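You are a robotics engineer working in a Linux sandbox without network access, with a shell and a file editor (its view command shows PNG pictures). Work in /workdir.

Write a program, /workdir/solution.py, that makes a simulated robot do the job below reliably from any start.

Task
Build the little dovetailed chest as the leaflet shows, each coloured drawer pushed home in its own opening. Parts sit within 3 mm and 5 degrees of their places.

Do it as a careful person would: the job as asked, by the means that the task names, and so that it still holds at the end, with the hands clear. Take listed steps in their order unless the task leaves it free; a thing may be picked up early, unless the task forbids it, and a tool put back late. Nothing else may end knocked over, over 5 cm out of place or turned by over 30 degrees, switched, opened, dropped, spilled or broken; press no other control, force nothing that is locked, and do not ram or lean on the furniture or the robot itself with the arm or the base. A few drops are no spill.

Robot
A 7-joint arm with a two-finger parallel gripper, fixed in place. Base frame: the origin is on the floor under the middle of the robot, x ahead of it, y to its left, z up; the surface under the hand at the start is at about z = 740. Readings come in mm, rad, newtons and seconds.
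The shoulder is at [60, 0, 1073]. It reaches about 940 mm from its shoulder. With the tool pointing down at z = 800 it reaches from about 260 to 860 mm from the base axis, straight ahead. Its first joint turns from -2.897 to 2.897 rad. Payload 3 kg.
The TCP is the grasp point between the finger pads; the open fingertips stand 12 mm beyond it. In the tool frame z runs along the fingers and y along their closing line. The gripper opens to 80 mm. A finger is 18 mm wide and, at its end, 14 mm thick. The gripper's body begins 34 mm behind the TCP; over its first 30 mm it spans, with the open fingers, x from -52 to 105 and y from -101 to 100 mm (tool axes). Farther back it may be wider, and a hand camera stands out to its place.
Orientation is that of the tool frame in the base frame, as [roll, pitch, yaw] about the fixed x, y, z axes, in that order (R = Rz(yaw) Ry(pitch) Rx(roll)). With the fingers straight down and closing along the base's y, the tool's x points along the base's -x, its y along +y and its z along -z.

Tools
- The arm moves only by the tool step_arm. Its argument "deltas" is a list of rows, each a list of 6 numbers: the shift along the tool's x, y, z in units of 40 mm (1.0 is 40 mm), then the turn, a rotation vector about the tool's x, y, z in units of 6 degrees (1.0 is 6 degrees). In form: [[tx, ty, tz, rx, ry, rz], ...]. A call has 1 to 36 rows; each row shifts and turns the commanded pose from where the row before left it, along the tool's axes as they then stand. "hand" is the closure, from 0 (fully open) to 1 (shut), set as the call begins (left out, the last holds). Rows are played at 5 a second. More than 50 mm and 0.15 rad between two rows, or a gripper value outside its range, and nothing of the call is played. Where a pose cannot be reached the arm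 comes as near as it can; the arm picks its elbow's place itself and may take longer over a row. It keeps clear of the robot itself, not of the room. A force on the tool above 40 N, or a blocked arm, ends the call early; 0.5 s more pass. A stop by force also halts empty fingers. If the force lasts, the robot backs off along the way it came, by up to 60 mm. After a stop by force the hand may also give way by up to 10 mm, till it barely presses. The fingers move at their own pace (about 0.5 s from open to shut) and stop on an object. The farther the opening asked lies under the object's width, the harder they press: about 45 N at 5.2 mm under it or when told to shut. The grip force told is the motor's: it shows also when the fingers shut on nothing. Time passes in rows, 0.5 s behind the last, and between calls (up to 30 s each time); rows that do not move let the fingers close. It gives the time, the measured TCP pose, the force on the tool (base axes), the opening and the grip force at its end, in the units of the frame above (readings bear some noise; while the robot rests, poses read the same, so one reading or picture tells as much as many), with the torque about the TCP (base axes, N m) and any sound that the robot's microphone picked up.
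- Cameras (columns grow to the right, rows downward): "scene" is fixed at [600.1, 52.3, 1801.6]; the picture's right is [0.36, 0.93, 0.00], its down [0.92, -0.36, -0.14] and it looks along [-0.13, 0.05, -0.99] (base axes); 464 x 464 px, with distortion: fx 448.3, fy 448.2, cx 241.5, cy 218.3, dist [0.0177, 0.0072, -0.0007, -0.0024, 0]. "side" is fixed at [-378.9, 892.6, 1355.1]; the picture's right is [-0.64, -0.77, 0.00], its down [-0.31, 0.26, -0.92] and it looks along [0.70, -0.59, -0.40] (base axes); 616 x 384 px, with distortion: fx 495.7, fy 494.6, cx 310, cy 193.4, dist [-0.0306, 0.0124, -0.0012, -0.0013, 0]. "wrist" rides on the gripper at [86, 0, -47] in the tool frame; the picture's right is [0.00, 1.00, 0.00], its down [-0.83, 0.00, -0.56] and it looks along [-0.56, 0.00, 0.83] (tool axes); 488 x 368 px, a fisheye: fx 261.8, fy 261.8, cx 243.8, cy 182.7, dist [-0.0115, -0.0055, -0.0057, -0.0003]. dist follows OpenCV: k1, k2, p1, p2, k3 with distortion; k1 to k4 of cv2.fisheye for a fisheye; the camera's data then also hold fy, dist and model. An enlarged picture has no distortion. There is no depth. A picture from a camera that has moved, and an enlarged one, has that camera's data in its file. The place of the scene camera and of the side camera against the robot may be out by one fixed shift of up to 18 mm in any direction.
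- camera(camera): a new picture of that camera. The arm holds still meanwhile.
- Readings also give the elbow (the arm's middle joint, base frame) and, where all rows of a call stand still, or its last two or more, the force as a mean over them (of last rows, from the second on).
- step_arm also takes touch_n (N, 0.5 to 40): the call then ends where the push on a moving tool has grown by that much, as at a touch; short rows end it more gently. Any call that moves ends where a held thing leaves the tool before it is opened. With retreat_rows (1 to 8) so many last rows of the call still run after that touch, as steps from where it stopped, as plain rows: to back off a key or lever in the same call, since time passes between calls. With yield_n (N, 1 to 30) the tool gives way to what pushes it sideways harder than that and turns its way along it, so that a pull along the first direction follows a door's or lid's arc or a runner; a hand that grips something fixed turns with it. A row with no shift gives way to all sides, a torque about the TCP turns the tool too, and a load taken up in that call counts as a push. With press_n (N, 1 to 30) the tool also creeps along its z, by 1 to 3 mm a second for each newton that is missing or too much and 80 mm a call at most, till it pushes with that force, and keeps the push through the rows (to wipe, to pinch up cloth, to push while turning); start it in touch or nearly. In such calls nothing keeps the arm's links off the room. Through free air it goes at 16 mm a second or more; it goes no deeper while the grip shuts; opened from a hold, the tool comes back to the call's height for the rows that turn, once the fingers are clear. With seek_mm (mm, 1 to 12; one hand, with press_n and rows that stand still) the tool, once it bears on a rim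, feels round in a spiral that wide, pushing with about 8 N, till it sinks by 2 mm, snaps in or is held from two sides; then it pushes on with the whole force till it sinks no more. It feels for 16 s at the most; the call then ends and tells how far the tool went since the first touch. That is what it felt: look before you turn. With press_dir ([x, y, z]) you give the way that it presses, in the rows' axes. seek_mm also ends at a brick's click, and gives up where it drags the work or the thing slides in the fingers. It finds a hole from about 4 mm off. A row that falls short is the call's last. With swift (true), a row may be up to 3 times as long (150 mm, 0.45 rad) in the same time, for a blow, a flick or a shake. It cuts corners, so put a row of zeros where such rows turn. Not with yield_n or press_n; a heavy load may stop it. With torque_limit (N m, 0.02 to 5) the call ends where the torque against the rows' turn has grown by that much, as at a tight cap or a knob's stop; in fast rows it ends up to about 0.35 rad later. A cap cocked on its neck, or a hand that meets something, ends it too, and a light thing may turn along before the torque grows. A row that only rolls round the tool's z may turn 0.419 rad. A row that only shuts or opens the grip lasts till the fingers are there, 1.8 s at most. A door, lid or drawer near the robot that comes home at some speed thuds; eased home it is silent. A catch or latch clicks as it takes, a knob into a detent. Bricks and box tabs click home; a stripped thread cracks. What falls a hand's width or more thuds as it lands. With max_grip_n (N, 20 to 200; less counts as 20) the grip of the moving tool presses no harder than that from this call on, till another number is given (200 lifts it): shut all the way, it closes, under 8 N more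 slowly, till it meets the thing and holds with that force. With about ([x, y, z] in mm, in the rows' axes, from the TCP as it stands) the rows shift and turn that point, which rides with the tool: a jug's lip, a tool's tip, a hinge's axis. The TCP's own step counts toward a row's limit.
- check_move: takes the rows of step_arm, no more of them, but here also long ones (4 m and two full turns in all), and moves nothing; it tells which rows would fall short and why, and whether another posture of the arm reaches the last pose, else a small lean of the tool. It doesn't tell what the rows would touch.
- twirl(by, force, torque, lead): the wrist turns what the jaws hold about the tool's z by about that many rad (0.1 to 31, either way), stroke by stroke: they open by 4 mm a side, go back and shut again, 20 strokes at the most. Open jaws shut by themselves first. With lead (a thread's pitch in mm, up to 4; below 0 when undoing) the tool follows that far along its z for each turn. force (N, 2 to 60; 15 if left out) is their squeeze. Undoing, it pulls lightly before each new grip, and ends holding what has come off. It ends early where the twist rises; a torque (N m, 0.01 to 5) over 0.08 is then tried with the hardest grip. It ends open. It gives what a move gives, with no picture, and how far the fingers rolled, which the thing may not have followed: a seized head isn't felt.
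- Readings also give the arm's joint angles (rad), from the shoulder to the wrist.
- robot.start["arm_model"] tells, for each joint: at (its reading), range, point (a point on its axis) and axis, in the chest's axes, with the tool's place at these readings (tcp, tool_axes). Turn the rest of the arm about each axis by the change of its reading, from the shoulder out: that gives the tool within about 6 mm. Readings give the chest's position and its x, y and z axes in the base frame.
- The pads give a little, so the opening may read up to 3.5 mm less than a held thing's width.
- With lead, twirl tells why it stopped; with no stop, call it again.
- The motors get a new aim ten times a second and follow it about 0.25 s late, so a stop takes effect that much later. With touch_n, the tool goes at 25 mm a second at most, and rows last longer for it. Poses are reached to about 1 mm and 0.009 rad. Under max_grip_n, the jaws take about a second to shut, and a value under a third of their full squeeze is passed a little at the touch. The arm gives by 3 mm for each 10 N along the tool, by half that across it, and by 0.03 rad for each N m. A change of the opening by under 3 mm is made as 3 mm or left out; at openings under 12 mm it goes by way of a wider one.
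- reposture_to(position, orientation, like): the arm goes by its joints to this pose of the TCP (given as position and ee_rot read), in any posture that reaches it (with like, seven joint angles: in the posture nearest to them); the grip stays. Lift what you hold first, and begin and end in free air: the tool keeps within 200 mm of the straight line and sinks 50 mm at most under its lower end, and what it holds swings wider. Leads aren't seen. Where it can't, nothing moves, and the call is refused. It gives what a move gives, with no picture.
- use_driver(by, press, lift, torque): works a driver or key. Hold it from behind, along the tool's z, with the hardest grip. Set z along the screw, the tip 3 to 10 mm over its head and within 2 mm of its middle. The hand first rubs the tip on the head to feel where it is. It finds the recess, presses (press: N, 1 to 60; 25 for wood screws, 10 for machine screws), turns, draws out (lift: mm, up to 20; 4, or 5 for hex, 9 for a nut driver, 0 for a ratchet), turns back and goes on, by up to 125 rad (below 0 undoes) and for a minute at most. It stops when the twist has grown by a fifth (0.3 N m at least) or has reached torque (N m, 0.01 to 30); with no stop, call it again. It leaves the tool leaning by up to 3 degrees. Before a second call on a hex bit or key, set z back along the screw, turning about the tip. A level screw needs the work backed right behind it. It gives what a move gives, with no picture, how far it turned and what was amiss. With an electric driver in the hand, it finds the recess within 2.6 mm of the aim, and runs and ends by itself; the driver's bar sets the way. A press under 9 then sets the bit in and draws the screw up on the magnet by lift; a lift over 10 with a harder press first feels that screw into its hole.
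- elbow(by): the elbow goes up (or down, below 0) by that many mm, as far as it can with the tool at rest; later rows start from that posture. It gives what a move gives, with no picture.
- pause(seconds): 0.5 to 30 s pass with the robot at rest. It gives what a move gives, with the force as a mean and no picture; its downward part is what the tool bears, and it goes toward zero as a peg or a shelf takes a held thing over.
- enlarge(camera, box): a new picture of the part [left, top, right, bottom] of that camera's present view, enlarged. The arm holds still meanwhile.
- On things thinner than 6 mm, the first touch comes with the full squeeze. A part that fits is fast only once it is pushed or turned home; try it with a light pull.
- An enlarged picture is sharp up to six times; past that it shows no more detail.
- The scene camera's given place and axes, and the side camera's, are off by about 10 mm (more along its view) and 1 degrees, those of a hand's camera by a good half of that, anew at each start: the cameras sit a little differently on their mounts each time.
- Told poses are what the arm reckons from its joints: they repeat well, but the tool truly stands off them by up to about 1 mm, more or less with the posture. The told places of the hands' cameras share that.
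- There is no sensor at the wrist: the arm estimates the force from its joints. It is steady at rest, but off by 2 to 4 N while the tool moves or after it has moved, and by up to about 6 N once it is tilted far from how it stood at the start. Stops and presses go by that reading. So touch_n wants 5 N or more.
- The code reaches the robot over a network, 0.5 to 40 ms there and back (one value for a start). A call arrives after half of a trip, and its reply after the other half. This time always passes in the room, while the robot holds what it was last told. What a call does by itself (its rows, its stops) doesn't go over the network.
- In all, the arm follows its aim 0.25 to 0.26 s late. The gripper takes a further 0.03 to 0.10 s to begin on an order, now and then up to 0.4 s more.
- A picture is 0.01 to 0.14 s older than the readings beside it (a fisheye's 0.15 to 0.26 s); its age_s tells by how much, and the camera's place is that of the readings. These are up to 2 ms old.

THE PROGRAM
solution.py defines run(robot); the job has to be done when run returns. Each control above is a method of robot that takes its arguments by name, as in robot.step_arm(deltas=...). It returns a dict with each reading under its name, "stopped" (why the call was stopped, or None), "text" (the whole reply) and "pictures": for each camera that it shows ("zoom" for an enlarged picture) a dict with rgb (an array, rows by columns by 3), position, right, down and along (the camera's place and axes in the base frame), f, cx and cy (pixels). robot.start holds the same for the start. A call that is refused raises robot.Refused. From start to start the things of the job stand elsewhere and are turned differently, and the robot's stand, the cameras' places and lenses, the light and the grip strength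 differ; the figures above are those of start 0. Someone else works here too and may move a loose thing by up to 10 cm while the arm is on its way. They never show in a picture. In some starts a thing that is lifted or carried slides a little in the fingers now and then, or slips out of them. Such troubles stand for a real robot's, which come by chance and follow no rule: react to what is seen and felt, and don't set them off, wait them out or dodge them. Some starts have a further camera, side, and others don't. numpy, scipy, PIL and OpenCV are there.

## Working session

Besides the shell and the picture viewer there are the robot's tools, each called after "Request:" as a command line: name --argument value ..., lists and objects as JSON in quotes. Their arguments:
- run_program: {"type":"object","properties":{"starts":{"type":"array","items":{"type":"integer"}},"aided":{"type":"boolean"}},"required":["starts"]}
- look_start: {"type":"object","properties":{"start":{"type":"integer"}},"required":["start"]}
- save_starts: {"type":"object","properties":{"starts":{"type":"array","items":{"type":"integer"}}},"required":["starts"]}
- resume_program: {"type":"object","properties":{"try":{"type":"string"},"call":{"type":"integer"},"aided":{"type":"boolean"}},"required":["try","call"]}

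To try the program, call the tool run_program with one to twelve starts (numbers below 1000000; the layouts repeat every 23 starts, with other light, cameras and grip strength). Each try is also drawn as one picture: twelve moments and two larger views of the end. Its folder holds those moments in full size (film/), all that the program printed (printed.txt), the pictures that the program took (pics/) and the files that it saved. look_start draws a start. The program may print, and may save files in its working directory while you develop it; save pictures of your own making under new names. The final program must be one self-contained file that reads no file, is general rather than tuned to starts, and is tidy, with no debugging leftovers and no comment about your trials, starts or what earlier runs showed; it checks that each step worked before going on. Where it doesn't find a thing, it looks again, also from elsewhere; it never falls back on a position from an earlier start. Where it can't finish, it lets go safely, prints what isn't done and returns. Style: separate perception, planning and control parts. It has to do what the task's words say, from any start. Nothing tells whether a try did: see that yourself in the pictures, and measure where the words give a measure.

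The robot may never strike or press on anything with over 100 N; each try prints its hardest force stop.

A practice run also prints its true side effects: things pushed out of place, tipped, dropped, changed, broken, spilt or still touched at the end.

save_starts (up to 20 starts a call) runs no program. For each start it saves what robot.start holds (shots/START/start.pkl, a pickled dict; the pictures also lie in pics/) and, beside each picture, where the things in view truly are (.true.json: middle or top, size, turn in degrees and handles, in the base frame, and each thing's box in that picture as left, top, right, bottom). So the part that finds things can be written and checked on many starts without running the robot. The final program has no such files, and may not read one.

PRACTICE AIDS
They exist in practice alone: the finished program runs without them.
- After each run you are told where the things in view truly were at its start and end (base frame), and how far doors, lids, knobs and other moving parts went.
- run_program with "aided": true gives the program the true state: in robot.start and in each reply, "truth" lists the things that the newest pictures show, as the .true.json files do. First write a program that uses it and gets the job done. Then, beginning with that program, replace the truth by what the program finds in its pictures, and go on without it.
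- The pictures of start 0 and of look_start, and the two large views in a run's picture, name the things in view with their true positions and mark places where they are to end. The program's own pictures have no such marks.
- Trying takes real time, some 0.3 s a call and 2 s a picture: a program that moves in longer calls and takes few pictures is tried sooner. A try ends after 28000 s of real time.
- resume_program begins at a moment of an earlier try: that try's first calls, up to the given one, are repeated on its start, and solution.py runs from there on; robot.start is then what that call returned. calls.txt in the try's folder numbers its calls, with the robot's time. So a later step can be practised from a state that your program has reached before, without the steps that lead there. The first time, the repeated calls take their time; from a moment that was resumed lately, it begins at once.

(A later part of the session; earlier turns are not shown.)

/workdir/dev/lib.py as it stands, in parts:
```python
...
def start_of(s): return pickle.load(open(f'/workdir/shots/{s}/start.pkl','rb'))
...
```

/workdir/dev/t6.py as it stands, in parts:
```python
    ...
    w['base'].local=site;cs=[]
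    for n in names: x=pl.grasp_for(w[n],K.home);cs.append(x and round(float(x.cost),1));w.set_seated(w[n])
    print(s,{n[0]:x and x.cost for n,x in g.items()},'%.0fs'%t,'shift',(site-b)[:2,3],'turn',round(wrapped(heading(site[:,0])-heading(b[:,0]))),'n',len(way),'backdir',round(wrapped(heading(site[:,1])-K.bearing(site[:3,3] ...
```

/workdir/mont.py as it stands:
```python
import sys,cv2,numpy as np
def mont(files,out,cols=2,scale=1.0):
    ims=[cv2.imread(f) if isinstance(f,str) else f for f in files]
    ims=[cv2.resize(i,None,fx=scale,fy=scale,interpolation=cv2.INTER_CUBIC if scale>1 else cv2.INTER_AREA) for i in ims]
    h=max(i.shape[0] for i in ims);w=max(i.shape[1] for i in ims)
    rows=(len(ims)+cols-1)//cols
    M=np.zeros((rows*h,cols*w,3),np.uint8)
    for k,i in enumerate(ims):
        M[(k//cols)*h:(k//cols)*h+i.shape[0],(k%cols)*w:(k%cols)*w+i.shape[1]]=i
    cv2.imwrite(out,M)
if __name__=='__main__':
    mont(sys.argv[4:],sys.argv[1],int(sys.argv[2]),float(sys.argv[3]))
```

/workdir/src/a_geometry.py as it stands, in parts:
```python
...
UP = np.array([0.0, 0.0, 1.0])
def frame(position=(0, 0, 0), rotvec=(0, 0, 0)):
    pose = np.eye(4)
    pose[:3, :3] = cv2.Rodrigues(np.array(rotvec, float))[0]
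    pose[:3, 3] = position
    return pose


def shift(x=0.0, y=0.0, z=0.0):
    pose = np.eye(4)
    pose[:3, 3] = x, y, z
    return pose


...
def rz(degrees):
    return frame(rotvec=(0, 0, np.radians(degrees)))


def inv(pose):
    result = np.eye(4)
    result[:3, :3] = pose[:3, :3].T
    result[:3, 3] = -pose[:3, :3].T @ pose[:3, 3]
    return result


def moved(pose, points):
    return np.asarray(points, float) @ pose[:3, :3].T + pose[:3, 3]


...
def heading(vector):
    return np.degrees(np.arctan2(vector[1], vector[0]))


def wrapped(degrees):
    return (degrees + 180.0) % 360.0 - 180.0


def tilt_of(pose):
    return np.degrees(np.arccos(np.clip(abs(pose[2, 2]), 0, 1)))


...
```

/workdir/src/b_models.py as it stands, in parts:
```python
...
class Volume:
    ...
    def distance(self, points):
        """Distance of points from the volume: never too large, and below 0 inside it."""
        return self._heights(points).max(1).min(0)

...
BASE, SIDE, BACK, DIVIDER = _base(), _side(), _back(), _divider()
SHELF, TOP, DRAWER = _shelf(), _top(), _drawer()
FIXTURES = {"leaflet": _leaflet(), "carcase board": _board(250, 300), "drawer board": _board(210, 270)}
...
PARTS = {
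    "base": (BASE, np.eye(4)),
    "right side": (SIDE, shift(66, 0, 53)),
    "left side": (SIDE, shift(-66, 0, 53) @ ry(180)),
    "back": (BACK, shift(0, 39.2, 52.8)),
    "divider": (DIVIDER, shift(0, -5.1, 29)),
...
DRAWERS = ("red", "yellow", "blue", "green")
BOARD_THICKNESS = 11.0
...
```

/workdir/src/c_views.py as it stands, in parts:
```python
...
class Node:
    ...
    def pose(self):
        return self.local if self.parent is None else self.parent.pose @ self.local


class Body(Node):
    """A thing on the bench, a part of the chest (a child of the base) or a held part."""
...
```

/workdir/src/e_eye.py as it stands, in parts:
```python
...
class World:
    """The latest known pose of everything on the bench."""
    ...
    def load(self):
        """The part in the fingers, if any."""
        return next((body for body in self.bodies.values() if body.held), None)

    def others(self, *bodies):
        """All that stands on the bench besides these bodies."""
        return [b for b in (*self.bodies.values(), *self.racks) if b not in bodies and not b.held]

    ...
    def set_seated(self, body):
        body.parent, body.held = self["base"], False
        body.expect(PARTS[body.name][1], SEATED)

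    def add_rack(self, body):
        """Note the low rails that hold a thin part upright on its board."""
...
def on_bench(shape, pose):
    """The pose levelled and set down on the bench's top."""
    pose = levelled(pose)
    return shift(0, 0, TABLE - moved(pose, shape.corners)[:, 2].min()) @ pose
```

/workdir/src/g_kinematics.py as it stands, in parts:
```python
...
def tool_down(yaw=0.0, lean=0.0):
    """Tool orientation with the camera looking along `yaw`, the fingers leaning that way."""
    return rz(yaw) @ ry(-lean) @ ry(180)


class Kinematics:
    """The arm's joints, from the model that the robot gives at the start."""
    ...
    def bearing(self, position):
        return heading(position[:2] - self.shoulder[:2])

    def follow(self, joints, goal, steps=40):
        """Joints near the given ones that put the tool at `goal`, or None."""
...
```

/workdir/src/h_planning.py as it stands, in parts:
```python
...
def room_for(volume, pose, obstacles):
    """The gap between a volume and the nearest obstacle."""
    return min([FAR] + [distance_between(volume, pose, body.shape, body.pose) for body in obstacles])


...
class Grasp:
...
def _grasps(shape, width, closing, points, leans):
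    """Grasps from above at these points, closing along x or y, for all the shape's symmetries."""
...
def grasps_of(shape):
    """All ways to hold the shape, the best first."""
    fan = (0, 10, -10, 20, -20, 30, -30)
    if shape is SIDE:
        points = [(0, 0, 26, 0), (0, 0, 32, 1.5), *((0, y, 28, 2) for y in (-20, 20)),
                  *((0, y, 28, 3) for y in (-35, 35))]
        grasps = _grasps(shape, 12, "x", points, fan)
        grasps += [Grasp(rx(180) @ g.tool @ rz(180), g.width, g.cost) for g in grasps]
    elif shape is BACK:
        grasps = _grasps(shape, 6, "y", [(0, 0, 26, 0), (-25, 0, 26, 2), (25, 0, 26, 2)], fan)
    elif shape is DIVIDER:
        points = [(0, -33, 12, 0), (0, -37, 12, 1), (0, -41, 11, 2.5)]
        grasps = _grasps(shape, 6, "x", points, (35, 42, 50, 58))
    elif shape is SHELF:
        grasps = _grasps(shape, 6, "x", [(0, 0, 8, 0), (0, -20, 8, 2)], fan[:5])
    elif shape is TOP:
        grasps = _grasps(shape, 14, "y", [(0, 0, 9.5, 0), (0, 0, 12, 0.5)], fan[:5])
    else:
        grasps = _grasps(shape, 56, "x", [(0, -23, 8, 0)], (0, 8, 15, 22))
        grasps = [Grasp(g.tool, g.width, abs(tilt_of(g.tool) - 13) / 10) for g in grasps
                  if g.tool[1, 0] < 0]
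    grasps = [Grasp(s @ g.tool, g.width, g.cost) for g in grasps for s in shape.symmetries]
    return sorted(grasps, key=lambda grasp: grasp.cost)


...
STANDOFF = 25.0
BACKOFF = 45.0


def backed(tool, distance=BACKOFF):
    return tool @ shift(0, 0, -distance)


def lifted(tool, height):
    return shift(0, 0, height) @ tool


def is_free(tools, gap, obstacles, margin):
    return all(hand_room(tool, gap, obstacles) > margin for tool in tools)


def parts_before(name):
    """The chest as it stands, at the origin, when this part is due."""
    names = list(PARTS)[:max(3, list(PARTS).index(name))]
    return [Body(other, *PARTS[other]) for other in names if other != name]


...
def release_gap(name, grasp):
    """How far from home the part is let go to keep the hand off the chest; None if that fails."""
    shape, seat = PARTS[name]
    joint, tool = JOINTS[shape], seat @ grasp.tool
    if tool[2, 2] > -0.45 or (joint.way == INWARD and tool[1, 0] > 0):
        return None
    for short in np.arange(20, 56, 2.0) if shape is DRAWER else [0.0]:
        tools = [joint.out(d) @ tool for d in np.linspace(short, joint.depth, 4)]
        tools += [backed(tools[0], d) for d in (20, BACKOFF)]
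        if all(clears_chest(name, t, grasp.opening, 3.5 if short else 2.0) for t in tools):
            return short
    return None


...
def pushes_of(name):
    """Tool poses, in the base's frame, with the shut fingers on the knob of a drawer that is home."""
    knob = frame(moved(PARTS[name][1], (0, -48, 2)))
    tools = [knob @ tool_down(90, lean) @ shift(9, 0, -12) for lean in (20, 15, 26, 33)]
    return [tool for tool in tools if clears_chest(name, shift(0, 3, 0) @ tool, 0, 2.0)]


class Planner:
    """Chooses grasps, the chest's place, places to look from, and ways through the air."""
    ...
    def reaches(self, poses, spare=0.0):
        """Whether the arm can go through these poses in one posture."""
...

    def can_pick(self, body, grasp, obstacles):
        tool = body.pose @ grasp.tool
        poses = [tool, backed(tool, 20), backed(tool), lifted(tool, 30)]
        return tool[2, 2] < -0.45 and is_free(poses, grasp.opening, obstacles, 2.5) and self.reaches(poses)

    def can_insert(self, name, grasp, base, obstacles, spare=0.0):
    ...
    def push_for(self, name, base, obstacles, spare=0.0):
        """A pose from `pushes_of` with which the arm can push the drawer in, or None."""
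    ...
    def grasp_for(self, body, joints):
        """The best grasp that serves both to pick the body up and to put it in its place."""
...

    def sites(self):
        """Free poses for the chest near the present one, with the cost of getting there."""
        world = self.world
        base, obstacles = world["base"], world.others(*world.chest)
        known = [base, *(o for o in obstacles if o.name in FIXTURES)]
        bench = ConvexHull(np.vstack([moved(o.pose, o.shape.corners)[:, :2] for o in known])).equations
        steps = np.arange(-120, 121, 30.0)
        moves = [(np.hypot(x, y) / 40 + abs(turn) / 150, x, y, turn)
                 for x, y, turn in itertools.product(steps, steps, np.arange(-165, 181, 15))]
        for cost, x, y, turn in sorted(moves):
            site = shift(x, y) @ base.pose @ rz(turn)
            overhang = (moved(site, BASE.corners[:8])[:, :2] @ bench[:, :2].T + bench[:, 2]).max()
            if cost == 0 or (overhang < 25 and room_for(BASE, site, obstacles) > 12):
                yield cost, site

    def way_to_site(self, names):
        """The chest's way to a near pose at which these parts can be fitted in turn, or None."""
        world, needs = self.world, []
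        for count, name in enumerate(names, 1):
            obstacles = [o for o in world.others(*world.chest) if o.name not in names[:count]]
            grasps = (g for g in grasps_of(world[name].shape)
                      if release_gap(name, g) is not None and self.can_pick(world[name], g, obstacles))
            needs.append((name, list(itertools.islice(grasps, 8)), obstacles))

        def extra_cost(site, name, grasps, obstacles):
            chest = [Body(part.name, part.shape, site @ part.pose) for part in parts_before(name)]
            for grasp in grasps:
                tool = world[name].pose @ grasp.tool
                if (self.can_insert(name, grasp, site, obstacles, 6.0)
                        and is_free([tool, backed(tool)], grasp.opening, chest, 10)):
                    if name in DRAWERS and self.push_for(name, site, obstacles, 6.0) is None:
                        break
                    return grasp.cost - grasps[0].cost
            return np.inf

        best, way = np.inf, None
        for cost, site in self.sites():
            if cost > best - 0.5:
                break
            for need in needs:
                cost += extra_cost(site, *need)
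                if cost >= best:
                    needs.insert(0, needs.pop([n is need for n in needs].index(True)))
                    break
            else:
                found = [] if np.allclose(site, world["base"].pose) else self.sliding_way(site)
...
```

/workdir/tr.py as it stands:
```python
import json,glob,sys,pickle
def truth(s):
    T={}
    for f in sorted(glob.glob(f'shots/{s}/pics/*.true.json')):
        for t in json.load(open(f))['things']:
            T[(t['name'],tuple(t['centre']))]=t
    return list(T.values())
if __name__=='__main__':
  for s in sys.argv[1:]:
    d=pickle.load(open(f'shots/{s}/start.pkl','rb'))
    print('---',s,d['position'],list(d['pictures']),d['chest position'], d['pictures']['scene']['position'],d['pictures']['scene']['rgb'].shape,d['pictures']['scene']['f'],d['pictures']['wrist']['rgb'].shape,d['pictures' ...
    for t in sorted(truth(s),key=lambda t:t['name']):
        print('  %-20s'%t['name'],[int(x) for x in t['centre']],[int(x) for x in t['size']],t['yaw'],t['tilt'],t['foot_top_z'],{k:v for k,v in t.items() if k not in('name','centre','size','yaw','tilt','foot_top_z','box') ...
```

```bash
cd /workdir && cat > dev/t8.py <<'E'
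exec(open('/workdir/dev/lib.py').read())
import os;os.chdir('/workdir')
D=pickle.load(open('dev/worlds.pkl','rb'))
for s in D:
    K=Kinematics(start_of(s));w=World()
    for n,P in D[s].items(): w.bodies[n]=Body(n,PARTS[n][0] if n in PARTS else FIXTURES[n],P)
    for n in ('right side','left side','back','divider'): w.add_rack(w[n])
    pl=Planner(K,w);names=list(PARTS)[1:];line=''
    for count,name in enumerate(names,1):
        ob=[o for o in w.others(w['base']) if o.name not in names[:count]]
        gs=[g for g in grasps_of(w[name].shape) if release_gap(name,g) is not None];ok=[g for g in gs if pl.can_pick(w[name],g,ob)]
        line+=' %s %d'%(name[:3],len(ok))
        if not ok:
            why={}
            for g in gs:
                t=w[name].pose@g.tool;poses=[t,backed(t,20),backed(t),lifted(t,30)]
                bad=tuple(o.name[:7] for o in ob if not is_free(poses,g.opening,[o],2.5))+(('IK',) if not pl.reaches(poses) else ())
                if len(bad)>5: bad=('table',)
                why[bad]=why.get(bad,0)+1
            c=w[name].pose[:3,3];line+=str(why)+' r%d y%d'%(np.linalg.norm(c[:2]-K.shoulder[:2]),wrapped(heading(w[name].pose[:,1])-K.bearing(c)))
    print(s,line)
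E
python3 dev/t8.py
```

```text
0  rig 63 lef 59 bac 34 div 8 she 13 top 16 red 2 yel 2 blu 4 gre 4
1  rig 59 lef 49 bac 32 div 8 she 13 top 24 red 2 yel 0{('IK',): 2} r330 y-85 blu 4 gre 4
2  rig 27 lef 12 bac 28 div 5 she 9 top 16 red 2 yel 2 blu 3 gre 1
3  rig 52 lef 49 bac 40 div 0{('IK',): 10} r506 y-33 she 13 top 24 red 2 yel 1 blu 4 gre 1
4  rig 47 lef 35 bac 38 div 4 she 12 top 24 red 0{('IK',): 2} r607 y-110 yel 2 blu 4 gre 1
5  rig 33 lef 8 bac 22 div 8 she 13 top 24 red 0{('IK',): 2} r660 y-105 yel 0{('IK',): 2} r426 y-103 blu 4 gre 4
6  rig 51 lef 41 bac 40 div 6 she 13 top 22 red 1 yel 0{('IK',): 2} r348 y-101 blu 4 gre 4
7  rig 55 lef 47 bac 40 div 8 she 13 top 24 red 1 yel 0{('IK',): 2} r403 y-91 blu 4 gre 4
8  rig 49 lef 39 bac 42 div 0{('IK',): 10} r538 y-28 she 13 top 24 red 1 yel 2 blu 4 gre 2
9  rig 31 lef 12 bac 26 div 8 she 13 top 20 red 2 yel 0{('IK',): 2} r503 y-132 blu 3 gre 3
10  rig 48 lef 27 bac 28 div 8 she 13 top 24 red 1 yel 0{('IK',): 2} r280 y-100 blu 4 gre 4
11  rig 35 lef 15 bac 26 div 8 she 12 top 20 red 1 yel 0{('IK',): 2} r466 y-79 blu 1 gre 4
12  rig 25 lef 12 bac 34 div 7 she 13 top 20 red 1 yel 0{('IK',): 2} r518 y-143 blu 4 gre 4
13  rig 33 lef 12 bac 26 div 5 she 13 top 24 red 2 yel 2 blu 2 gre 4
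14  rig 59 lef 33 bac 42 div 8 she 10 top 24 red 2 yel 0{('IK',): 2} r322 y-126 blu 0{('IK',): 4} r263 y-90 gre 4
15  rig 52 lef 47 bac 40 div 4 she 13 top 24 red 1 yel 2 blu 2 gre 0{('IK',): 4} r542 y-113
16  rig 39 lef 27 bac 40 div 6 she 13 top 10 red 2 yel 1 blu 0{('IK',): 4} r493 y-122 gre 4
17  rig 48 lef 27 bac 28 div 8 she 13 top 24 red 1 yel 0{('IK',): 2} r388 y-76 blu 2 gre 4
19  rig 63 lef 61 bac 46 div 0{('IK',): 10} r421 y-29 she 13 top 22 red 1 yel 0{('IK',): 2} r373 y-103 blu 4 gre 4
21  rig 35 lef 23 bac 42 div 4 she 13 top 16 red 2 yel 2 blu 4 gre 3
```

```bash
cd /workdir && python3 - <<'E'
p='/workdir/src/h_planning.py';s=open(p).read()
a=s.index("    elif shape is DIVIDER:");b=s.index("    elif shape is SHELF:")
s=s[:a]+'''    elif shape is DIVIDER:
        points = [(0, -37, 12, 0), (0, -33, 12, 0.2), (0, -41, 11, 1.2)]
        grasps = _grasps(shape, 6, "x", points, (37, 42, 50, 58))
        grasps += _grasps(shape, 6, "x", [(0, 0, 8, 0)], fan)
'''+s[b:]
a=s.index('        grasps = _grasps(shape, 56');b=s.index("    grasps = [Grasp(s @ g.tool")
s=s[:a]+'''        grasps = [Grasp(g.tool, g.width, abs(tilt_of(g.tool) - 18) / 10)
                  for g in _grasps(shape, 56, "x", [(0, -23, 11, 0)], (18, 24, 12, 6))]
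        grasps += _grasps(shape, 56, "x", [(0, 0, 8, 0)], fan[:5])
'''+s[b:]
a=s.index("    def way_to_site(");b=s.index("        best, way = np.inf, None")
s=s[:a]+'''    def way_to_site(self, names):
        """The chest's way to a near pose at which these parts can be fitted in turn, or None."""
        world, needs = self.world, []
        for count, name in enumerate(names, 1):
            obstacles = [o for o in world.others(*world.chest) if o.name not in names[:count]]
            grasps = [g for g in grasps_of(world[name].shape) if release_gap(name, g) is not None][:24]
            direct = [g for g in grasps if self.can_pick(world[name], g, obstacles)]
            needs.append((name, grasps, direct[:6], obstacles))

        def extra_cost(site, name, grasps, direct, obstacles):
            if name in DRAWERS and self.push_for(name, site, obstacles, 6.0) is None:
                return np.inf
            chest = [Body(part.name, part.shape, site @ part.pose) for part in parts_before(name)]
            for grasp in direct:
                tool = world[name].pose @ grasp.tool
                if (self.can_insert(name, grasp, site, obstacles, 6.0)
                        and is_free([tool, backed(tool)], grasp.opening, chest, 10)):
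                    return min(grasp.cost - direct[0].cost, STAGING_COST)
            if any(self.can_insert(name, grasp, site, obstacles, 6.0) for grasp in grasps[:6]):
                return STAGING_COST * bool(direct)
            return np.inf

'''+s[b:]
s=s.replace("BACKOFF = 45.0\n","BACKOFF = 45.0\nSTAGING_COST = 2.5\n")
s=s.replace('''    def can_pick(self, body, grasp, obstacles):
        tool = body.pose @ grasp.tool
        poses = [tool, backed(tool, 20), backed(tool), lifted(tool, 30)]
        return tool[2, 2] < -0.45 and is_free(poses, grasp.opening, obstacles, 2.5) and self.reaches(poses)
''','''    def can_pick(self, body, grasp, obstacles, spare=0.0):
        tool = body.pose @ grasp.tool
        poses = [tool, backed(tool, 20), backed(tool), lifted(tool, 30)]
        return (tool[2, 2] < -0.45 and is_free(poses, grasp.opening, obstacles, 2.5 + spare / 2)
                and self.reaches(poses, spare / 100))
''')
a=s.index("    def sites(self):");b=s.index("    def way_to_site(")
s=s[:a]+'''    def on_known_bench(self):
        """A test of whether points lie among the things that stand on the bench."""
        known = [o for o in self.world.others() if o.name in FIXTURES or o.name == "base"]
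        sides = ConvexHull(np.vstack([moved(o.pose, o.shape.corners)[:, :2] for o in known])).equations
        return lambda points: (points[:, :2] @ sides[:, :2].T + sides[:, 2]).max() < 25

    def staging_for(self, body):
        """A grasp, and a pose to set the body down in, from which it can then be fitted."""
        world, shape = self.world, body.shape
        base, others, is_on_bench = world["base"].pose, world.others(body), self.on_known_bench()
        beside = world.others(body, *world.chest)
        firsts = [g for g in grasps_of(shape) if self.can_pick(body, g, others)][:8]
        wanted = [g for g in grasps_of(shape) if self.can_insert(body.name, g, base, beside)][:2]
        middle = moved(base, (0, -170, 0))
        steps = np.arange(-300, 301, 30.0)
        for x, y in sorted(itertools.product(steps, steps), key=lambda step: np.hypot(*step)):
            for turn in (0, 30, -30, 60, -60, 90, -90, 135, -135, 180) if firsts and wanted else ():
                pose = on_bench(shape, shift(x, y) @ frame(middle - base[:3, 3]) @ base
                                @ rz(turn) @ PARTS[body.name][1] @ frame(-PARTS[body.name][1][:3, 3]))
                if not is_on_bench(moved(pose, shape.corners)) or room_for(shape, pose, others) < 15:
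                    continue
                staged = Body(body.name, shape, pose)
                if any(self.can_pick(staged, g, others, 12.0) for g in wanted):
                    for grasp in firsts:
                        if self.can_pick(staged, grasp, others, 6.0):
                            return grasp, pose
        return None, None

    def sites(self):
        """Free poses for the chest near the present one, with the cost of getting there."""
        world, is_on_bench = self.world, self.on_known_bench()
        base, obstacles = world["base"].pose, world.others(*world.chest)
        steps = np.arange(-120, 121, 30.0)
        moves = [(np.hypot(x, y) / 40 + abs(turn) / 150, x, y, turn)
                 for x, y, turn in itertools.product(steps, steps, np.arange(-165, 181, 15))]
        for cost, x, y, turn in sorted(moves):
            site = shift(x, y) @ base @ rz(turn)
            if cost == 0 or (is_on_bench(moved(site, BASE.corners)) and room_for(BASE, site, obstacles) > 12):
                yield cost, site

'''+s[b:]
s=s.replace('''                pose = on_bench(shape, shift(x, y) @ frame(middle - base[:3, 3]) @ base
                                @ rz(turn) @ PARTS[body.name][1] @ frame(-PARTS[body.name][1][:3, 3]))
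''','''                pose = rz(turn) @ base @ PARTS[body.name][1]
                pose[:3, 3] = middle + (x, y, 0)
                pose = on_bench(shape, pose)
''')
open(p,'w').write(s)
p='/workdir/dev/t6.py';s=open(p).read()
s=s.replace("for n in names: x=pl.grasp_for(w[n],K.home);cs.append(x and round(float(x.cost),1));w.set_seated(w[n])","""for n in names:
        x=pl.grasp_for(w[n],K.home)
        if x is None:
            t1=time.time();g1,P=pl.staging_for(w[n]);cs.append('stage%.0fs'%(time.time()-t1) if g1 else 'FAIL')
        else: cs.append(round(float(x.cost),1))
        w.set_seated(w[n])""")
open(p,'w').write(s)
E
python3 - <<'E'
exec(open('/workdir/dev/lib.py').read())
for n in ('divider','red','blue'):
    print(n,[(g.tool[1:3,3].round().tolist(),round(tilt_of(g.tool)),float(release_gap(n,g))) for g in grasps_of(PARTS[n][0]) if release_gap(n,g) is not None][:9], [round(tilt_of(t)) for t in pushes_of(n)] if n in DRAWERS else '')
E
(timeout 560 python3 dev/t6.py 0 1 2 3 4 6 7 8 10 > v/l1.txt 2>&1 &  timeout 560 python3 dev/t6.py 11 13 14 15 16 17 19 21 5 > v/l2.txt 2>&1; wait); cat v/l1.txt v/l2.txt
```

```text
divider [([-37.0, 12.0], 42, 0.0), ([-37.0, 12.0], 42, 0.0), ([-41.0, 11.0], 37, 0.0), ([-41.0, 11.0], 37, 0.0), ([-37.0, 12.0], 50, 0.0), ([-33.0, 12.0], 50, 0.0), ([-41.0, 11.0], 42, 0.0), ([-41.0, 11.0], 42, 0.0), ([-37.0, 12.0], 58, 0.0)] 
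red [([-23.0, 11.0], 18, 38.0), ([-23.0, 11.0], 24, 30.0)] [20, 26, 33]
blue [([0.0, 8.0], 0, 50.0), ([-23.0, 11.0], 18, 28.0), ([-23.0, 11.0], 24, 30.0), ([-23.0, 11.0], 12, 28.0), ([0.0, 8.0], 10, 50.0), ([-23.0, 11.0], 6, 26.0), ([0.0, 8.0], 20, 52.0)] [20, 15, 26, 33]
0 {'r': 0.0, 'l': 0.0} 5s shift [30. 30.] turn 90 n 22 backdir -40 r 568 [0.0, 0.0, 4.2, 0.0, 0.0, 0.0, 0.0, 0.0, 0.0]
1 {'r': 0.0, 'l': 0.0} 2s shift [-30.  30.] turn 15 n 9 backdir 54 r 483 [0.0, 0.0, 4.2, 0.0, 0.0, 0.0, 'stage1s', 0.0, 0.0]
2 {'r': 1.0, 'l': 3.5} 6s shift [-30. -60.] turn -105 n 26 backdir 167 r 502 [3.5, 0.0, 4.2, 0.0, 0.0, 0.0, 0.0, 0.0, 0.0]
3 {'r': 0.0, 'l': 0.0} 1s shift [0. 0.] turn -135 n 25 backdir 46 r 524 [0.0, 0.0, 'stage1s', 0.0, 0.0, 0.0, 'stage0s', 0.0, 0.0]
4 {'r': 0.0, 'l': 0.0} 1s shift [-30.  30.] turn 0 n 7 backdir 63 r 507 [0.0, 0.0, 5.0, 0.0, 0.0, 'FAIL', 0.0, 0.0, 0.0]
6 {'r': 0.0, 'l': 0.0} 2s shift [ 0. 30.] turn -105 n 23 backdir -40 r 605 [0.0, 0.0, 5.0, 0.0, 0.0, 0.0, 'stage0s', 0.0, 0.0]
7 {'r': 0.0, 'l': 0.0} 1s shift [0. 0.] turn -15 n 5 backdir -43 r 596 [0.0, 0.0, 4.2, 0.0, 0.0, 0.0, 'stage0s', 0.0, 0.0]
8 {'r': 0.0, 'l': 0.0} 3s shift [-30. -30.] turn -105 n 24 backdir 45 r 600 [0.0, 0.0, 'stage1s', 0.0, 0.0, 0.0, 0.0, 0.0, 0.0]
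10 {'r': 0.0, 'l': 1.0} 1s shift [ 0. 30.] turn 0 n 6 backdir 83 r 563 [1.0, 0.0, 4.2, 0.0, 0.0, 0.0, 'stage0s', 0.0, 0.0]
11 {'r': 0.0, 'l': 3.0} 3s shift [0. 0.] turn 45 n 10 backdir -42 r 588 [3.0, 0.0, 4.2, 0.0, 0.0, 0.0, 'stage0s', 0.6, 0.0]
13 {'r': 0.0, 'l': 3.5} 1s shift [0. 0.] turn 0 n 0 backdir -40 r 651 [3.5, 0.0, 4.2, 0.0, 0.0, 0.0, 0.0, 0.0, 0.0]
14 {'r': 0.0, 'l': 0.0} 2s shift [30.  0.] turn -120 n 26 backdir -39 r 596 [0.0, 0.0, 4.2, 0.0, 0.0, 0.0, 'stage0s', 'FAIL', 0.0]
15 {'r': 0.0, 'l': 0.0} 1s shift [0. 0.] turn -60 n 13 backdir -167 r 480 [0.0, 0.0, 4.2, 0.0, 0.0, 'stage0s', 0.0, 0.0, 0.0]
16 {'r': 0.0, 'l': 1.0} 1s shift [0. 0.] turn -45 n 10 backdir 87 r 657 [1.0, 0.0, 4.2, 0.0, 0.0, 0.0, 'stage1s', 'stage1s', 0.0]
17 {'r': 0.0, 'l': 1.0} 11s shift [  0. -30.] turn -150 n 30 backdir -36 r 576 [1.0, 0.0, 4.2, 0.0, 0.0, 0.0, 'stage0s', 0.0, 'FAIL']
19 {'r': 0.0, 'l': 0.0} 1s shift [0. 0.] turn 135 n 25 backdir 32 r 520 [0.0, 0.0, 'FAIL', 0.0, 0.0, 0.0, 'stage0s', 0.0, 0.0]
21 {'r': 0.0, 'l': 1.0} 7s shift [-60. -60.] turn -45 n 18 backdir -164 r 554 [1.0, 0.0, 4.2, 0.0, 0.0, 0.0, 0.0, 0.0, 0.0]
5 {'r': 0.0, 'l': 4.0} 1s shift [0. 0.] turn 0 n 0 backdir -15 r 658 [4.0, 0.0, 4.9, 0.0, 0.0, 'stage0s', 'stage0s', 0.0, 0.0]
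```

```bash
cd /workdir && cat > dev/t9.py <<'E'
exec(open('/workdir/dev/lib.py').read())
import os;os.chdir('/workdir')
D=pickle.load(open('dev/worlds.pkl','rb'))
for s,name in ((4,'red'),(14,'blue'),(17,'green'),(19,'divider')):
    K=Kinematics(start_of(s));w=World()
    for n,P in D[s].items(): w.bodies[n]=Body(n,PARTS[n][0] if n in PARTS else FIXTURES[n],P)
    for n in ('right side','left side','back','divider'): w.add_rack(w[n])
    pl=Planner(K,w);w.set_seated(w['right side']);names=list(PARTS)[2:]
    way=pl.way_to_site(names);w['base'].local=way[-1]
    for n in names[:names.index(name)]: w.set_seated(w[n])
    b=w[name];c=b.pose[:3,3];print(s,name,' r%d y%d'%(np.linalg.norm(c[:2]-K.shoulder[:2]),wrapped(heading(b.pose[:,1])-K.bearing(c))),c)
    ob=w.others(b)
    for g in grasps_of(b.shape)[:40]:
        t=b.pose@g.tool;poses=[t,backed(t,20),backed(t),lifted(t,30)]
        if t[2,2]>-.45: continue
        bad=[o.name[:7] for o in ob if not is_free(poses,g.opening,[o],2.5)]
        ins=pl.can_insert(name,g,w['base'].pose,w.others(b,*w.chest))
        if ins or not bad: print('   ',g.tool[:3,3].round(),round(tilt_of(g.tool)),bad,pl.reaches(poses),'ins',ins)
print(K.low,K.high)
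E
python3 dev/t9.py; cat dev/t_kin.py
```

```text
4 red  r607 y-110 [598.9  281.91 765.88]
    [0. 0. 8.] 0 [] True ins False
    [0. 0. 8.] 0 [] True ins False
    [  0. -23.  11.] 18 [] False ins True
    [  0. -23.  11.] 18 [] True ins False
    [  0. -23.  11.] 24 [] False ins True
    [  0. -23.  11.] 24 [] True ins False
    [  0. -23.  11.] 12 [] True ins False
    [  0. -23.  11.] 12 [] True ins False
    [0. 0. 8.] 10 [] True ins False
    [0. 0. 8.] 10 [] True ins False
    [0. 0. 8.] 10 [] True ins False
    [0. 0. 8.] 10 [] True ins False
    [  0. -23.  11.] 6 [] True ins False
    [  0. -23.  11.] 6 [] True ins False
    [0. 0. 8.] 20 [] False ins False
    [0. 0. 8.] 20 [] True ins False
    [0. 0. 8.] 20 [] True ins False
    [0. 0. 8.] 20 [] True ins False
14 blue  r263 y-90 [318.03 -52.27 767.01]
    [0. 0. 8.] 0 [] False ins True
    [0. 0. 8.] 0 [] False ins False
    [  0. -23.  11.] 18 [] False ins True
    [  0. -23.  11.] 18 [] False ins False
    [  0. -23.  11.] 24 [] False ins True
    [  0. -23.  11.] 24 [] False ins False
    [  0. -23.  11.] 12 [] False ins True
    [  0. -23.  11.] 12 [] False ins False
    [0. 0. 8.] 10 [] False ins True
    [0. 0. 8.] 10 [] False ins False
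    [0. 0. 8.] 10 [] False ins False
    [0. 0. 8.] 10 [] False ins False
    [  0. -23.  11.] 6 [] False ins True
    [  0. -23.  11.] 6 [] False ins False
    [0. 0. 8.] 20 [] False ins True
    [0. 0. 8.] 20 [] False ins False
    [0. 0. 8.] 20 [] False ins False
    [0. 0. 8.] 20 [] False ins False
17 green  r534 y-31 [576.2  140.16 765.71]
    [0. 0. 8.] 0 ['right s', 'back', 'shelf', 'top', 'yellow', 'blue'] True ins True
    [  0. -23.  11.] 18 ['base', 'right s', 'shelf', 'top', 'yellow', 'blue'] True ins True
    [  0. -23.  11.] 24 ['base', 'right s', 'divider', 'shelf', 'top', 'yellow', 'blue'] True ins True
    [  0. -23.  11.] 12 ['base', 'right s', 'back', 'shelf', 'top', 'yellow', 'blue'] True ins True
    [0. 0. 8.] 10 ['right s', 'back', 'shelf', 'top', 'yellow', 'blue'] True ins True
    [  0. -23.  11.] 6 ['base', 'right s', 'back', 'shelf', 'top', 'yellow', 'blue'] True ins True
    [0. 0. 8.] 20 ['base', 'right s', 'back', 'shelf', 'top', 'yellow', 'blue'] True ins True
19 divider  r421 y-29 [391.84 259.46 772.15]
    [0. 0. 8.] 0 [] True ins False
    [0. 0. 8.] 0 [] True ins False
    [0. 0. 8.] 0 [] True ins False
    [0. 0. 8.] 0 [] True ins False
    [0. 0. 8.] 10 [] True ins False
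    [0. 0. 8.] 10 [] True ins False
    [0. 0. 8.] 10 [] True ins False
    [0. 0. 8.] 10 [] True ins False
    [0. 0. 8.] 10 [] True ins False
    [0. 0. 8.] 10 [] True ins False
    [0. 0. 8.] 10 [] True ins False
    [0. 0. 8.] 10 [] True ins False
    [0. 0. 8.] 20 [] True ins False
    [0. 0. 8.] 20 [] True ins False
    [0. 0. 8.] 20 [] True ins False
    [0. 0. 8.] 20 [] True ins False
    [0. 0. 8.] 20 [] True ins False
    [0. 0. 8.] 20 [] True ins False
    [0. 0. 8.] 20 [] True ins False
    [0. 0. 8.] 20 [] True ins False
    [  0. -37.  12.] 37 [] False ins False
    [  0. -37.  12.] 37 [] False ins False
    [ 0. 37. 12.] 37 [] True ins False
    [  0. -33.  12.] 37 [] False ins False
    [  0. -33.  12.] 37 [] False ins False
    [ 0. 33. 12.] 37 [] True ins False
    [  0. -37.  12.] 42 [] False ins True
    [  0. -37.  12.] 42 [] False ins False
    [ 0. 37. 12.] 42 [] True ins False
[-2.86 -1.73 -2.86  0.1  -2.86 -0.58 -3.65] [2.86 1.73 2.86 3.04 2.86 3.12 2.08]
import pickle,time
t=time.time()
exec(open('a_geometry.py').read()+open('b_models.py').read()+open('e_kinematics.py').read())
print(time.time()-t,[(len(s.edge_points),len(s.face_points)) for s in(BASE,SIDE,BACK,DIVIDER,SHELF,TOP,DRAWER)])
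K=Kinematics(pickle.load(open('../shots/0/start.pkl','rb')))
print(K.chain(np.array([0.145, 0.328, -0.028, 2.281, 0.016, 0.534, -0.073]))[0].round(3))
print(K.chain(np.array([0.222, 0.223, -0.019, 2.215, 0.014, 0.703, 1.943]))[0].round(3))
np.set_printoptions(precision=2,suppress=True)
for r in(350,450,600,700):
  for yaw in(0,-30,-60):
    for flip in(0,180):
      g=shift(60+r,0,795)@tool_down(yaw,35)@rz(flip);print(r,yaw,flip,K.posture(g))
for r in(780,800,820,850,870):
  print(r,[(l,K.posture(shift(60+r,0,835)@tool_down(0,l)) is not None) for l in(0,5,10,15,20,25,30)])
t=time.time();[K.posture(g) for i in range(50)];print((time.time()-t)/50)
```

```bash
cd /workdir && python3 - <<'E'
p='/workdir/src/h_planning.py';s=open(p).read()
s=s.replace('''        grasps = _grasps(shape, 6, "x", points, (37, 42, 50, 58))
''','''        grasps = [g for g in _grasps(shape, 6, "x", points, (37, 42, 50, 58)) if g.tool[1, 0] > 0]
''')
s=s.replace('''        grasps += _grasps(shape, 56, "x", [(0, 0, 8, 0)], fan[:5])
''','''        grasps += _grasps(shape, 56, "x", [(0, 0, 8, 1)], fan[:5])
        grasps += _grasps(shape, 4, "y", [(0, 46, 11, 3)], fan)
''')
a=s.index("            grasps = [g for g in grasps_of(world[name].shape) if release_gap");b=s.index("        best, way = np.inf, None")
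s=s[:a]+'''            grasps = grasps_of(world[name].shape)
            picks = list(itertools.islice((g for g in grasps if self.can_pick(world[name], g, obstacles)), 16))
            needs.append((name, [g for g in grasps if release_gap(name, g) is not None][:6], picks, obstacles))

        def extra_cost(site, name, inserts, picks, obstacles):
            if name in DRAWERS and self.push_for(name, site, obstacles, 6.0) is None:
                return np.inf
            chest = [Body(part.name, part.shape, site @ part.pose) for part in parts_before(name)]
            pose, direct, staged = world[name].pose, [g for g in picks if release_gap(name, g) is not None], False
            for grasp in direct + picks:
                if is_free([pose @ grasp.tool, backed(pose @ grasp.tool)], grasp.opening, chest, 10):
                    staged = True
                    if grasp not in direct:
                        break
                    if self.can_insert(name, grasp, site, obstacles, 6.0):
                        return min(grasp.cost - direct[0].cost, STAGING_COST)
            if staged and any(self.can_insert(name, g, site, obstacles, 6.0) for g in inserts):
                return STAGING_COST * bool(direct)
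            return np.inf

'''+s[b:]
s=s.replace('''                pose = on_bench(shape, pose)
                if not is_on_bench(moved(pose, shape.corners)) or room_for(shape, pose, others) < 15:
                    continue
''','''                pose = on_bench(shape, pose)
                under = [b for b in boards if b.shape.distance(moved(inv(b.pose), moved(pose, shape.corners) * [1, 1, 0] + b.pose[2, 3] * UP)).max() < 0]
                pose = lifted(pose, BOARD_THICKNESS * len(under))
                if (not is_on_bench(moved(pose, shape.corners))
                        or room_for(shape, pose, [o for o in others if o not in under]) < 12):
                    continue
''')
s=s.replace('''        beside = world.others(body, *world.chest)
''','''        beside = world.others(body, *world.chest)
        boards = [o for o in others if o.name.endswith("board")]
''')
s=s.replace("if any(self.can_pick(staged, g, others, 12.0) for g in wanted):","if any(self.can_pick(staged, g, others, 10.0) for g in wanted):")
open(p,'w').write(s)
E
python3 - <<'E'
exec(open('/workdir/dev/lib.py').read())
K=Kinematics(start_of(0))
for z in(780,800,830):
  print(z,[(r,None if (q:=K.follow(np.array([0,0.2,0,2.5,0,.6,0]),shift(60+r,0,z)@tool_down(0))) is None else q[[1,3,5]].round(2).tolist()) for r in(200,240,260,280,300,780,800,830)])
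E
(timeout 560 python3 dev/t6.py 0 1 2 3 4 6 7 8 10 > v/l1.txt 2>&1 &  timeout 560 python3 dev/t6.py 11 13 14 15 16 17 19 21 5 > v/l2.txt 2>&1; wait); cat v/l1.txt v/l2.txt
```

```text
780 [(200, [0.09, 3.26, -0.21]), (240, [0.11, 3.15, -0.12]), (260, [0.12, 3.1, -0.08]), (280, [0.14, 3.04, -0.04]), (300, [0.16, 2.99, -0.01]), (780, [1.17, 0.97, 1.01]), (800, [1.34, 0.63, 1.16]), (830, None)]
800 [(200, [-0.09, 3.3, -0.06]), (240, [-0.03, 3.18, -0.01]), (260, [-0.0, 3.12, 0.02]), (280, [0.03, 3.07, 0.05]), (300, [0.06, 3.01, 0.08]), (780, [1.12, 0.99, 1.03]), (800, [1.29, 0.69, 1.17]), (830, None)]
830 [(200, [-0.4, 3.34, 0.21]), (240, [-0.25, 3.21, 0.18]), (260, [-0.2, 3.15, 0.19]), (280, [-0.14, 3.09, 0.2]), (300, [-0.1, 3.03, 0.21]), (780, [1.07, 1.01, 1.06]), (800, [1.22, 0.74, 1.19]), (830, None)]
0 {'r': 0.0, 'l': 0.0} 7s shift [-30.  30.] turn -135 n 29 backdir 94 r 509 [0.0, 0.0, 4.2, 0.0, 0.0, 0.0, 0.0, 0.0, 0.0]
1 {'r': 0.0, 'l': 0.0} 2s shift [-30.  30.] turn 15 n 9 backdir 54 r 483 [0.0, 0.0, 4.2, 0.0, 0.0, 0.0, 'stage0s', 0.0, 0.0]
2 {'r': 1.0, 'l': 3.5} 7s shift [-30. -60.] turn -105 n 26 backdir 167 r 502 [3.5, 0.0, 4.2, 0.0, 0.0, 0.0, 0.0, 0.6, 1.0]
3 {'r': 0.0, 'l': 0.0} 1s shift [0. 0.] turn -135 n 25 backdir 46 r 524 [0.0, 0.0, 'stage1s', 0.0, 0.0, 0.0, 'stage0s', 0.0, 1.0]
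4 {'r': 0.0, 'l': 0.0} 2s shift [-30.  30.] turn 0 n 7 backdir 63 r 507 [0.0, 0.0, 5.0, 0.0, 0.0, 'stage1s', 0.0, 0.0, 1.0]
6 {'r': 0.0, 'l': 0.0} 2s shift [ 0. 60.] turn -15 n 11 backdir 47 r 612 [0.0, 0.0, 5.0, 0.0, 0.0, 0.0, 'stage0s', 0.0, 0.0]
7 {'r': 0.0, 'l': 0.0} 1s shift [0. 0.] turn -15 n 5 backdir -43 r 596 [0.0, 0.0, 4.2, 0.0, 0.0, 0.0, 'stage0s', 0.0, 0.0]
8 {'r': 0.0, 'l': 0.0} 3s shift [-30. -30.] turn -105 n 24 backdir 45 r 600 [0.0, 0.0, 'stage0s', 0.0, 0.0, 0.0, 0.0, 0.0, 1.0]
10 {'r': 0.0, 'l': 1.0} 2s shift [ 0. 30.] turn 0 n 6 backdir 83 r 563 [1.0, 0.0, 4.2, 0.0, 0.0, 0.0, 'stage0s', 0.0, 0.0]
11 {'r': 0.0, 'l': 3.0} 4s shift [0. 0.] turn 45 n 10 backdir -42 r 588 [3.0, 0.0, 4.2, 0.0, 0.0, 0.0, 'stage0s', 0.6, 1.0]
13 {'r': 0.0, 'l': 3.5} 2s shift [0. 0.] turn 0 n 0 backdir -40 r 651 [3.5, 0.0, 4.2, 0.0, 0.0, 0.0, 0.0, 1.0, 0.0]
14 {'r': 0.0, 'l': 0.0} 3s shift [30.  0.] turn -120 n 26 backdir -39 r 596 [0.0, 0.0, 4.2, 0.0, 0.0, 0.0, 'stage0s', 'stage0s', 0.0]
15 {'r': 0.0, 'l': 0.0} 2s shift [0. 0.] turn -150 n 28 backdir 103 r 480 [0.0, 0.0, 4.2, 0.0, 0.0, 'stage0s', 0.0, 1.0, 1.0]
16 {'r': 0.0, 'l': 1.0} 1s shift [0. 0.] turn -45 n 10 backdir 87 r 657 [1.0, 0.0, 4.2, 0.0, 0.0, 0.0, 'stage0s', 'stage0s', 0.0]
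17 NO SITE 10.11470627784729
19 {'r': 0.0, 'l': 0.0} 2s shift [0. 0.] turn -180 n 33 backdir 77 r 520 [0.0, 0.0, 'stage1s', 0.0, 0.0, 0.0, 'stage1s', 0.0, 0.0]
21 {'r': 0.0, 'l': 1.0} 8s shift [30. 30.] turn 120 n 26 backdir 5 r 673 [1.0, 0.0, 4.9, 0.0, 1.5, 0.0, 0.0, 0.0, 0.0]
5 {'r': 0.0, 'l': 4.0} 2s shift [0. 0.] turn 0 n 0 backdir -15 r 658 [4.0, 0.0, 4.9, 0.0, 0.0, 'stage0s', 'stage0s', 0.0, 0.0]
```

```bash
cd /workdir && sed -i 's/np.arange(20, 56, 2.0) if shape is DRAWER/np.arange(20, 47, 2.0) if shape is DRAWER/' src/h_planning.py && cat >> dev/lib.py <<'E'
def plan_view(bodies,K,extra=(),k=.6):
    im=np.full((int(1000*k),int(1500*k),3),255,np.uint8)
    px=lambda p:(np.c_[750-p[:,1],1000-p[:,0]]*k).astype(np.int32)
    cv2.circle(im,tuple(px(K.shoulder[None])[0]),8,(0,0,0),-1)
    col={'red':(0,0,255),'yellow':(0,200,255),'blue':(255,0,0),'green':(0,160,0)}
    for b in bodies:
        for so in b.shape.solids: cv2.polylines(im,[cv2.convexHull(px(moved(b.pose,so.corners)))],True,col.get(b.name,(90,90,90)),1)
        cv2.putText(im,b.name[:5],tuple(px(b.pose[None,:3,3])[0]),0,.35,(0,0,0))
    for v,P in extra:
        for so in v.solids: cv2.polylines(im,[cv2.convexHull(px(moved(P,so.corners)))],True,(255,0,255),1)
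    return im
E
python3 - <<'E'
exec(open('/workdir/dev/lib.py').read())
D=pickle.load(open('dev/worlds.pkl','rb'));ims=[]
for s in (17,2,21,5):
    ims.append(plan_view([Body(n,PARTS[n][0] if n in PARTS else FIXTURES[n],P) for n,P in D[s].items()],Kinematics(start_of(s)),k=.5))
mont(ims,'v/a.png',2)
E
```

```text
(no output)
```

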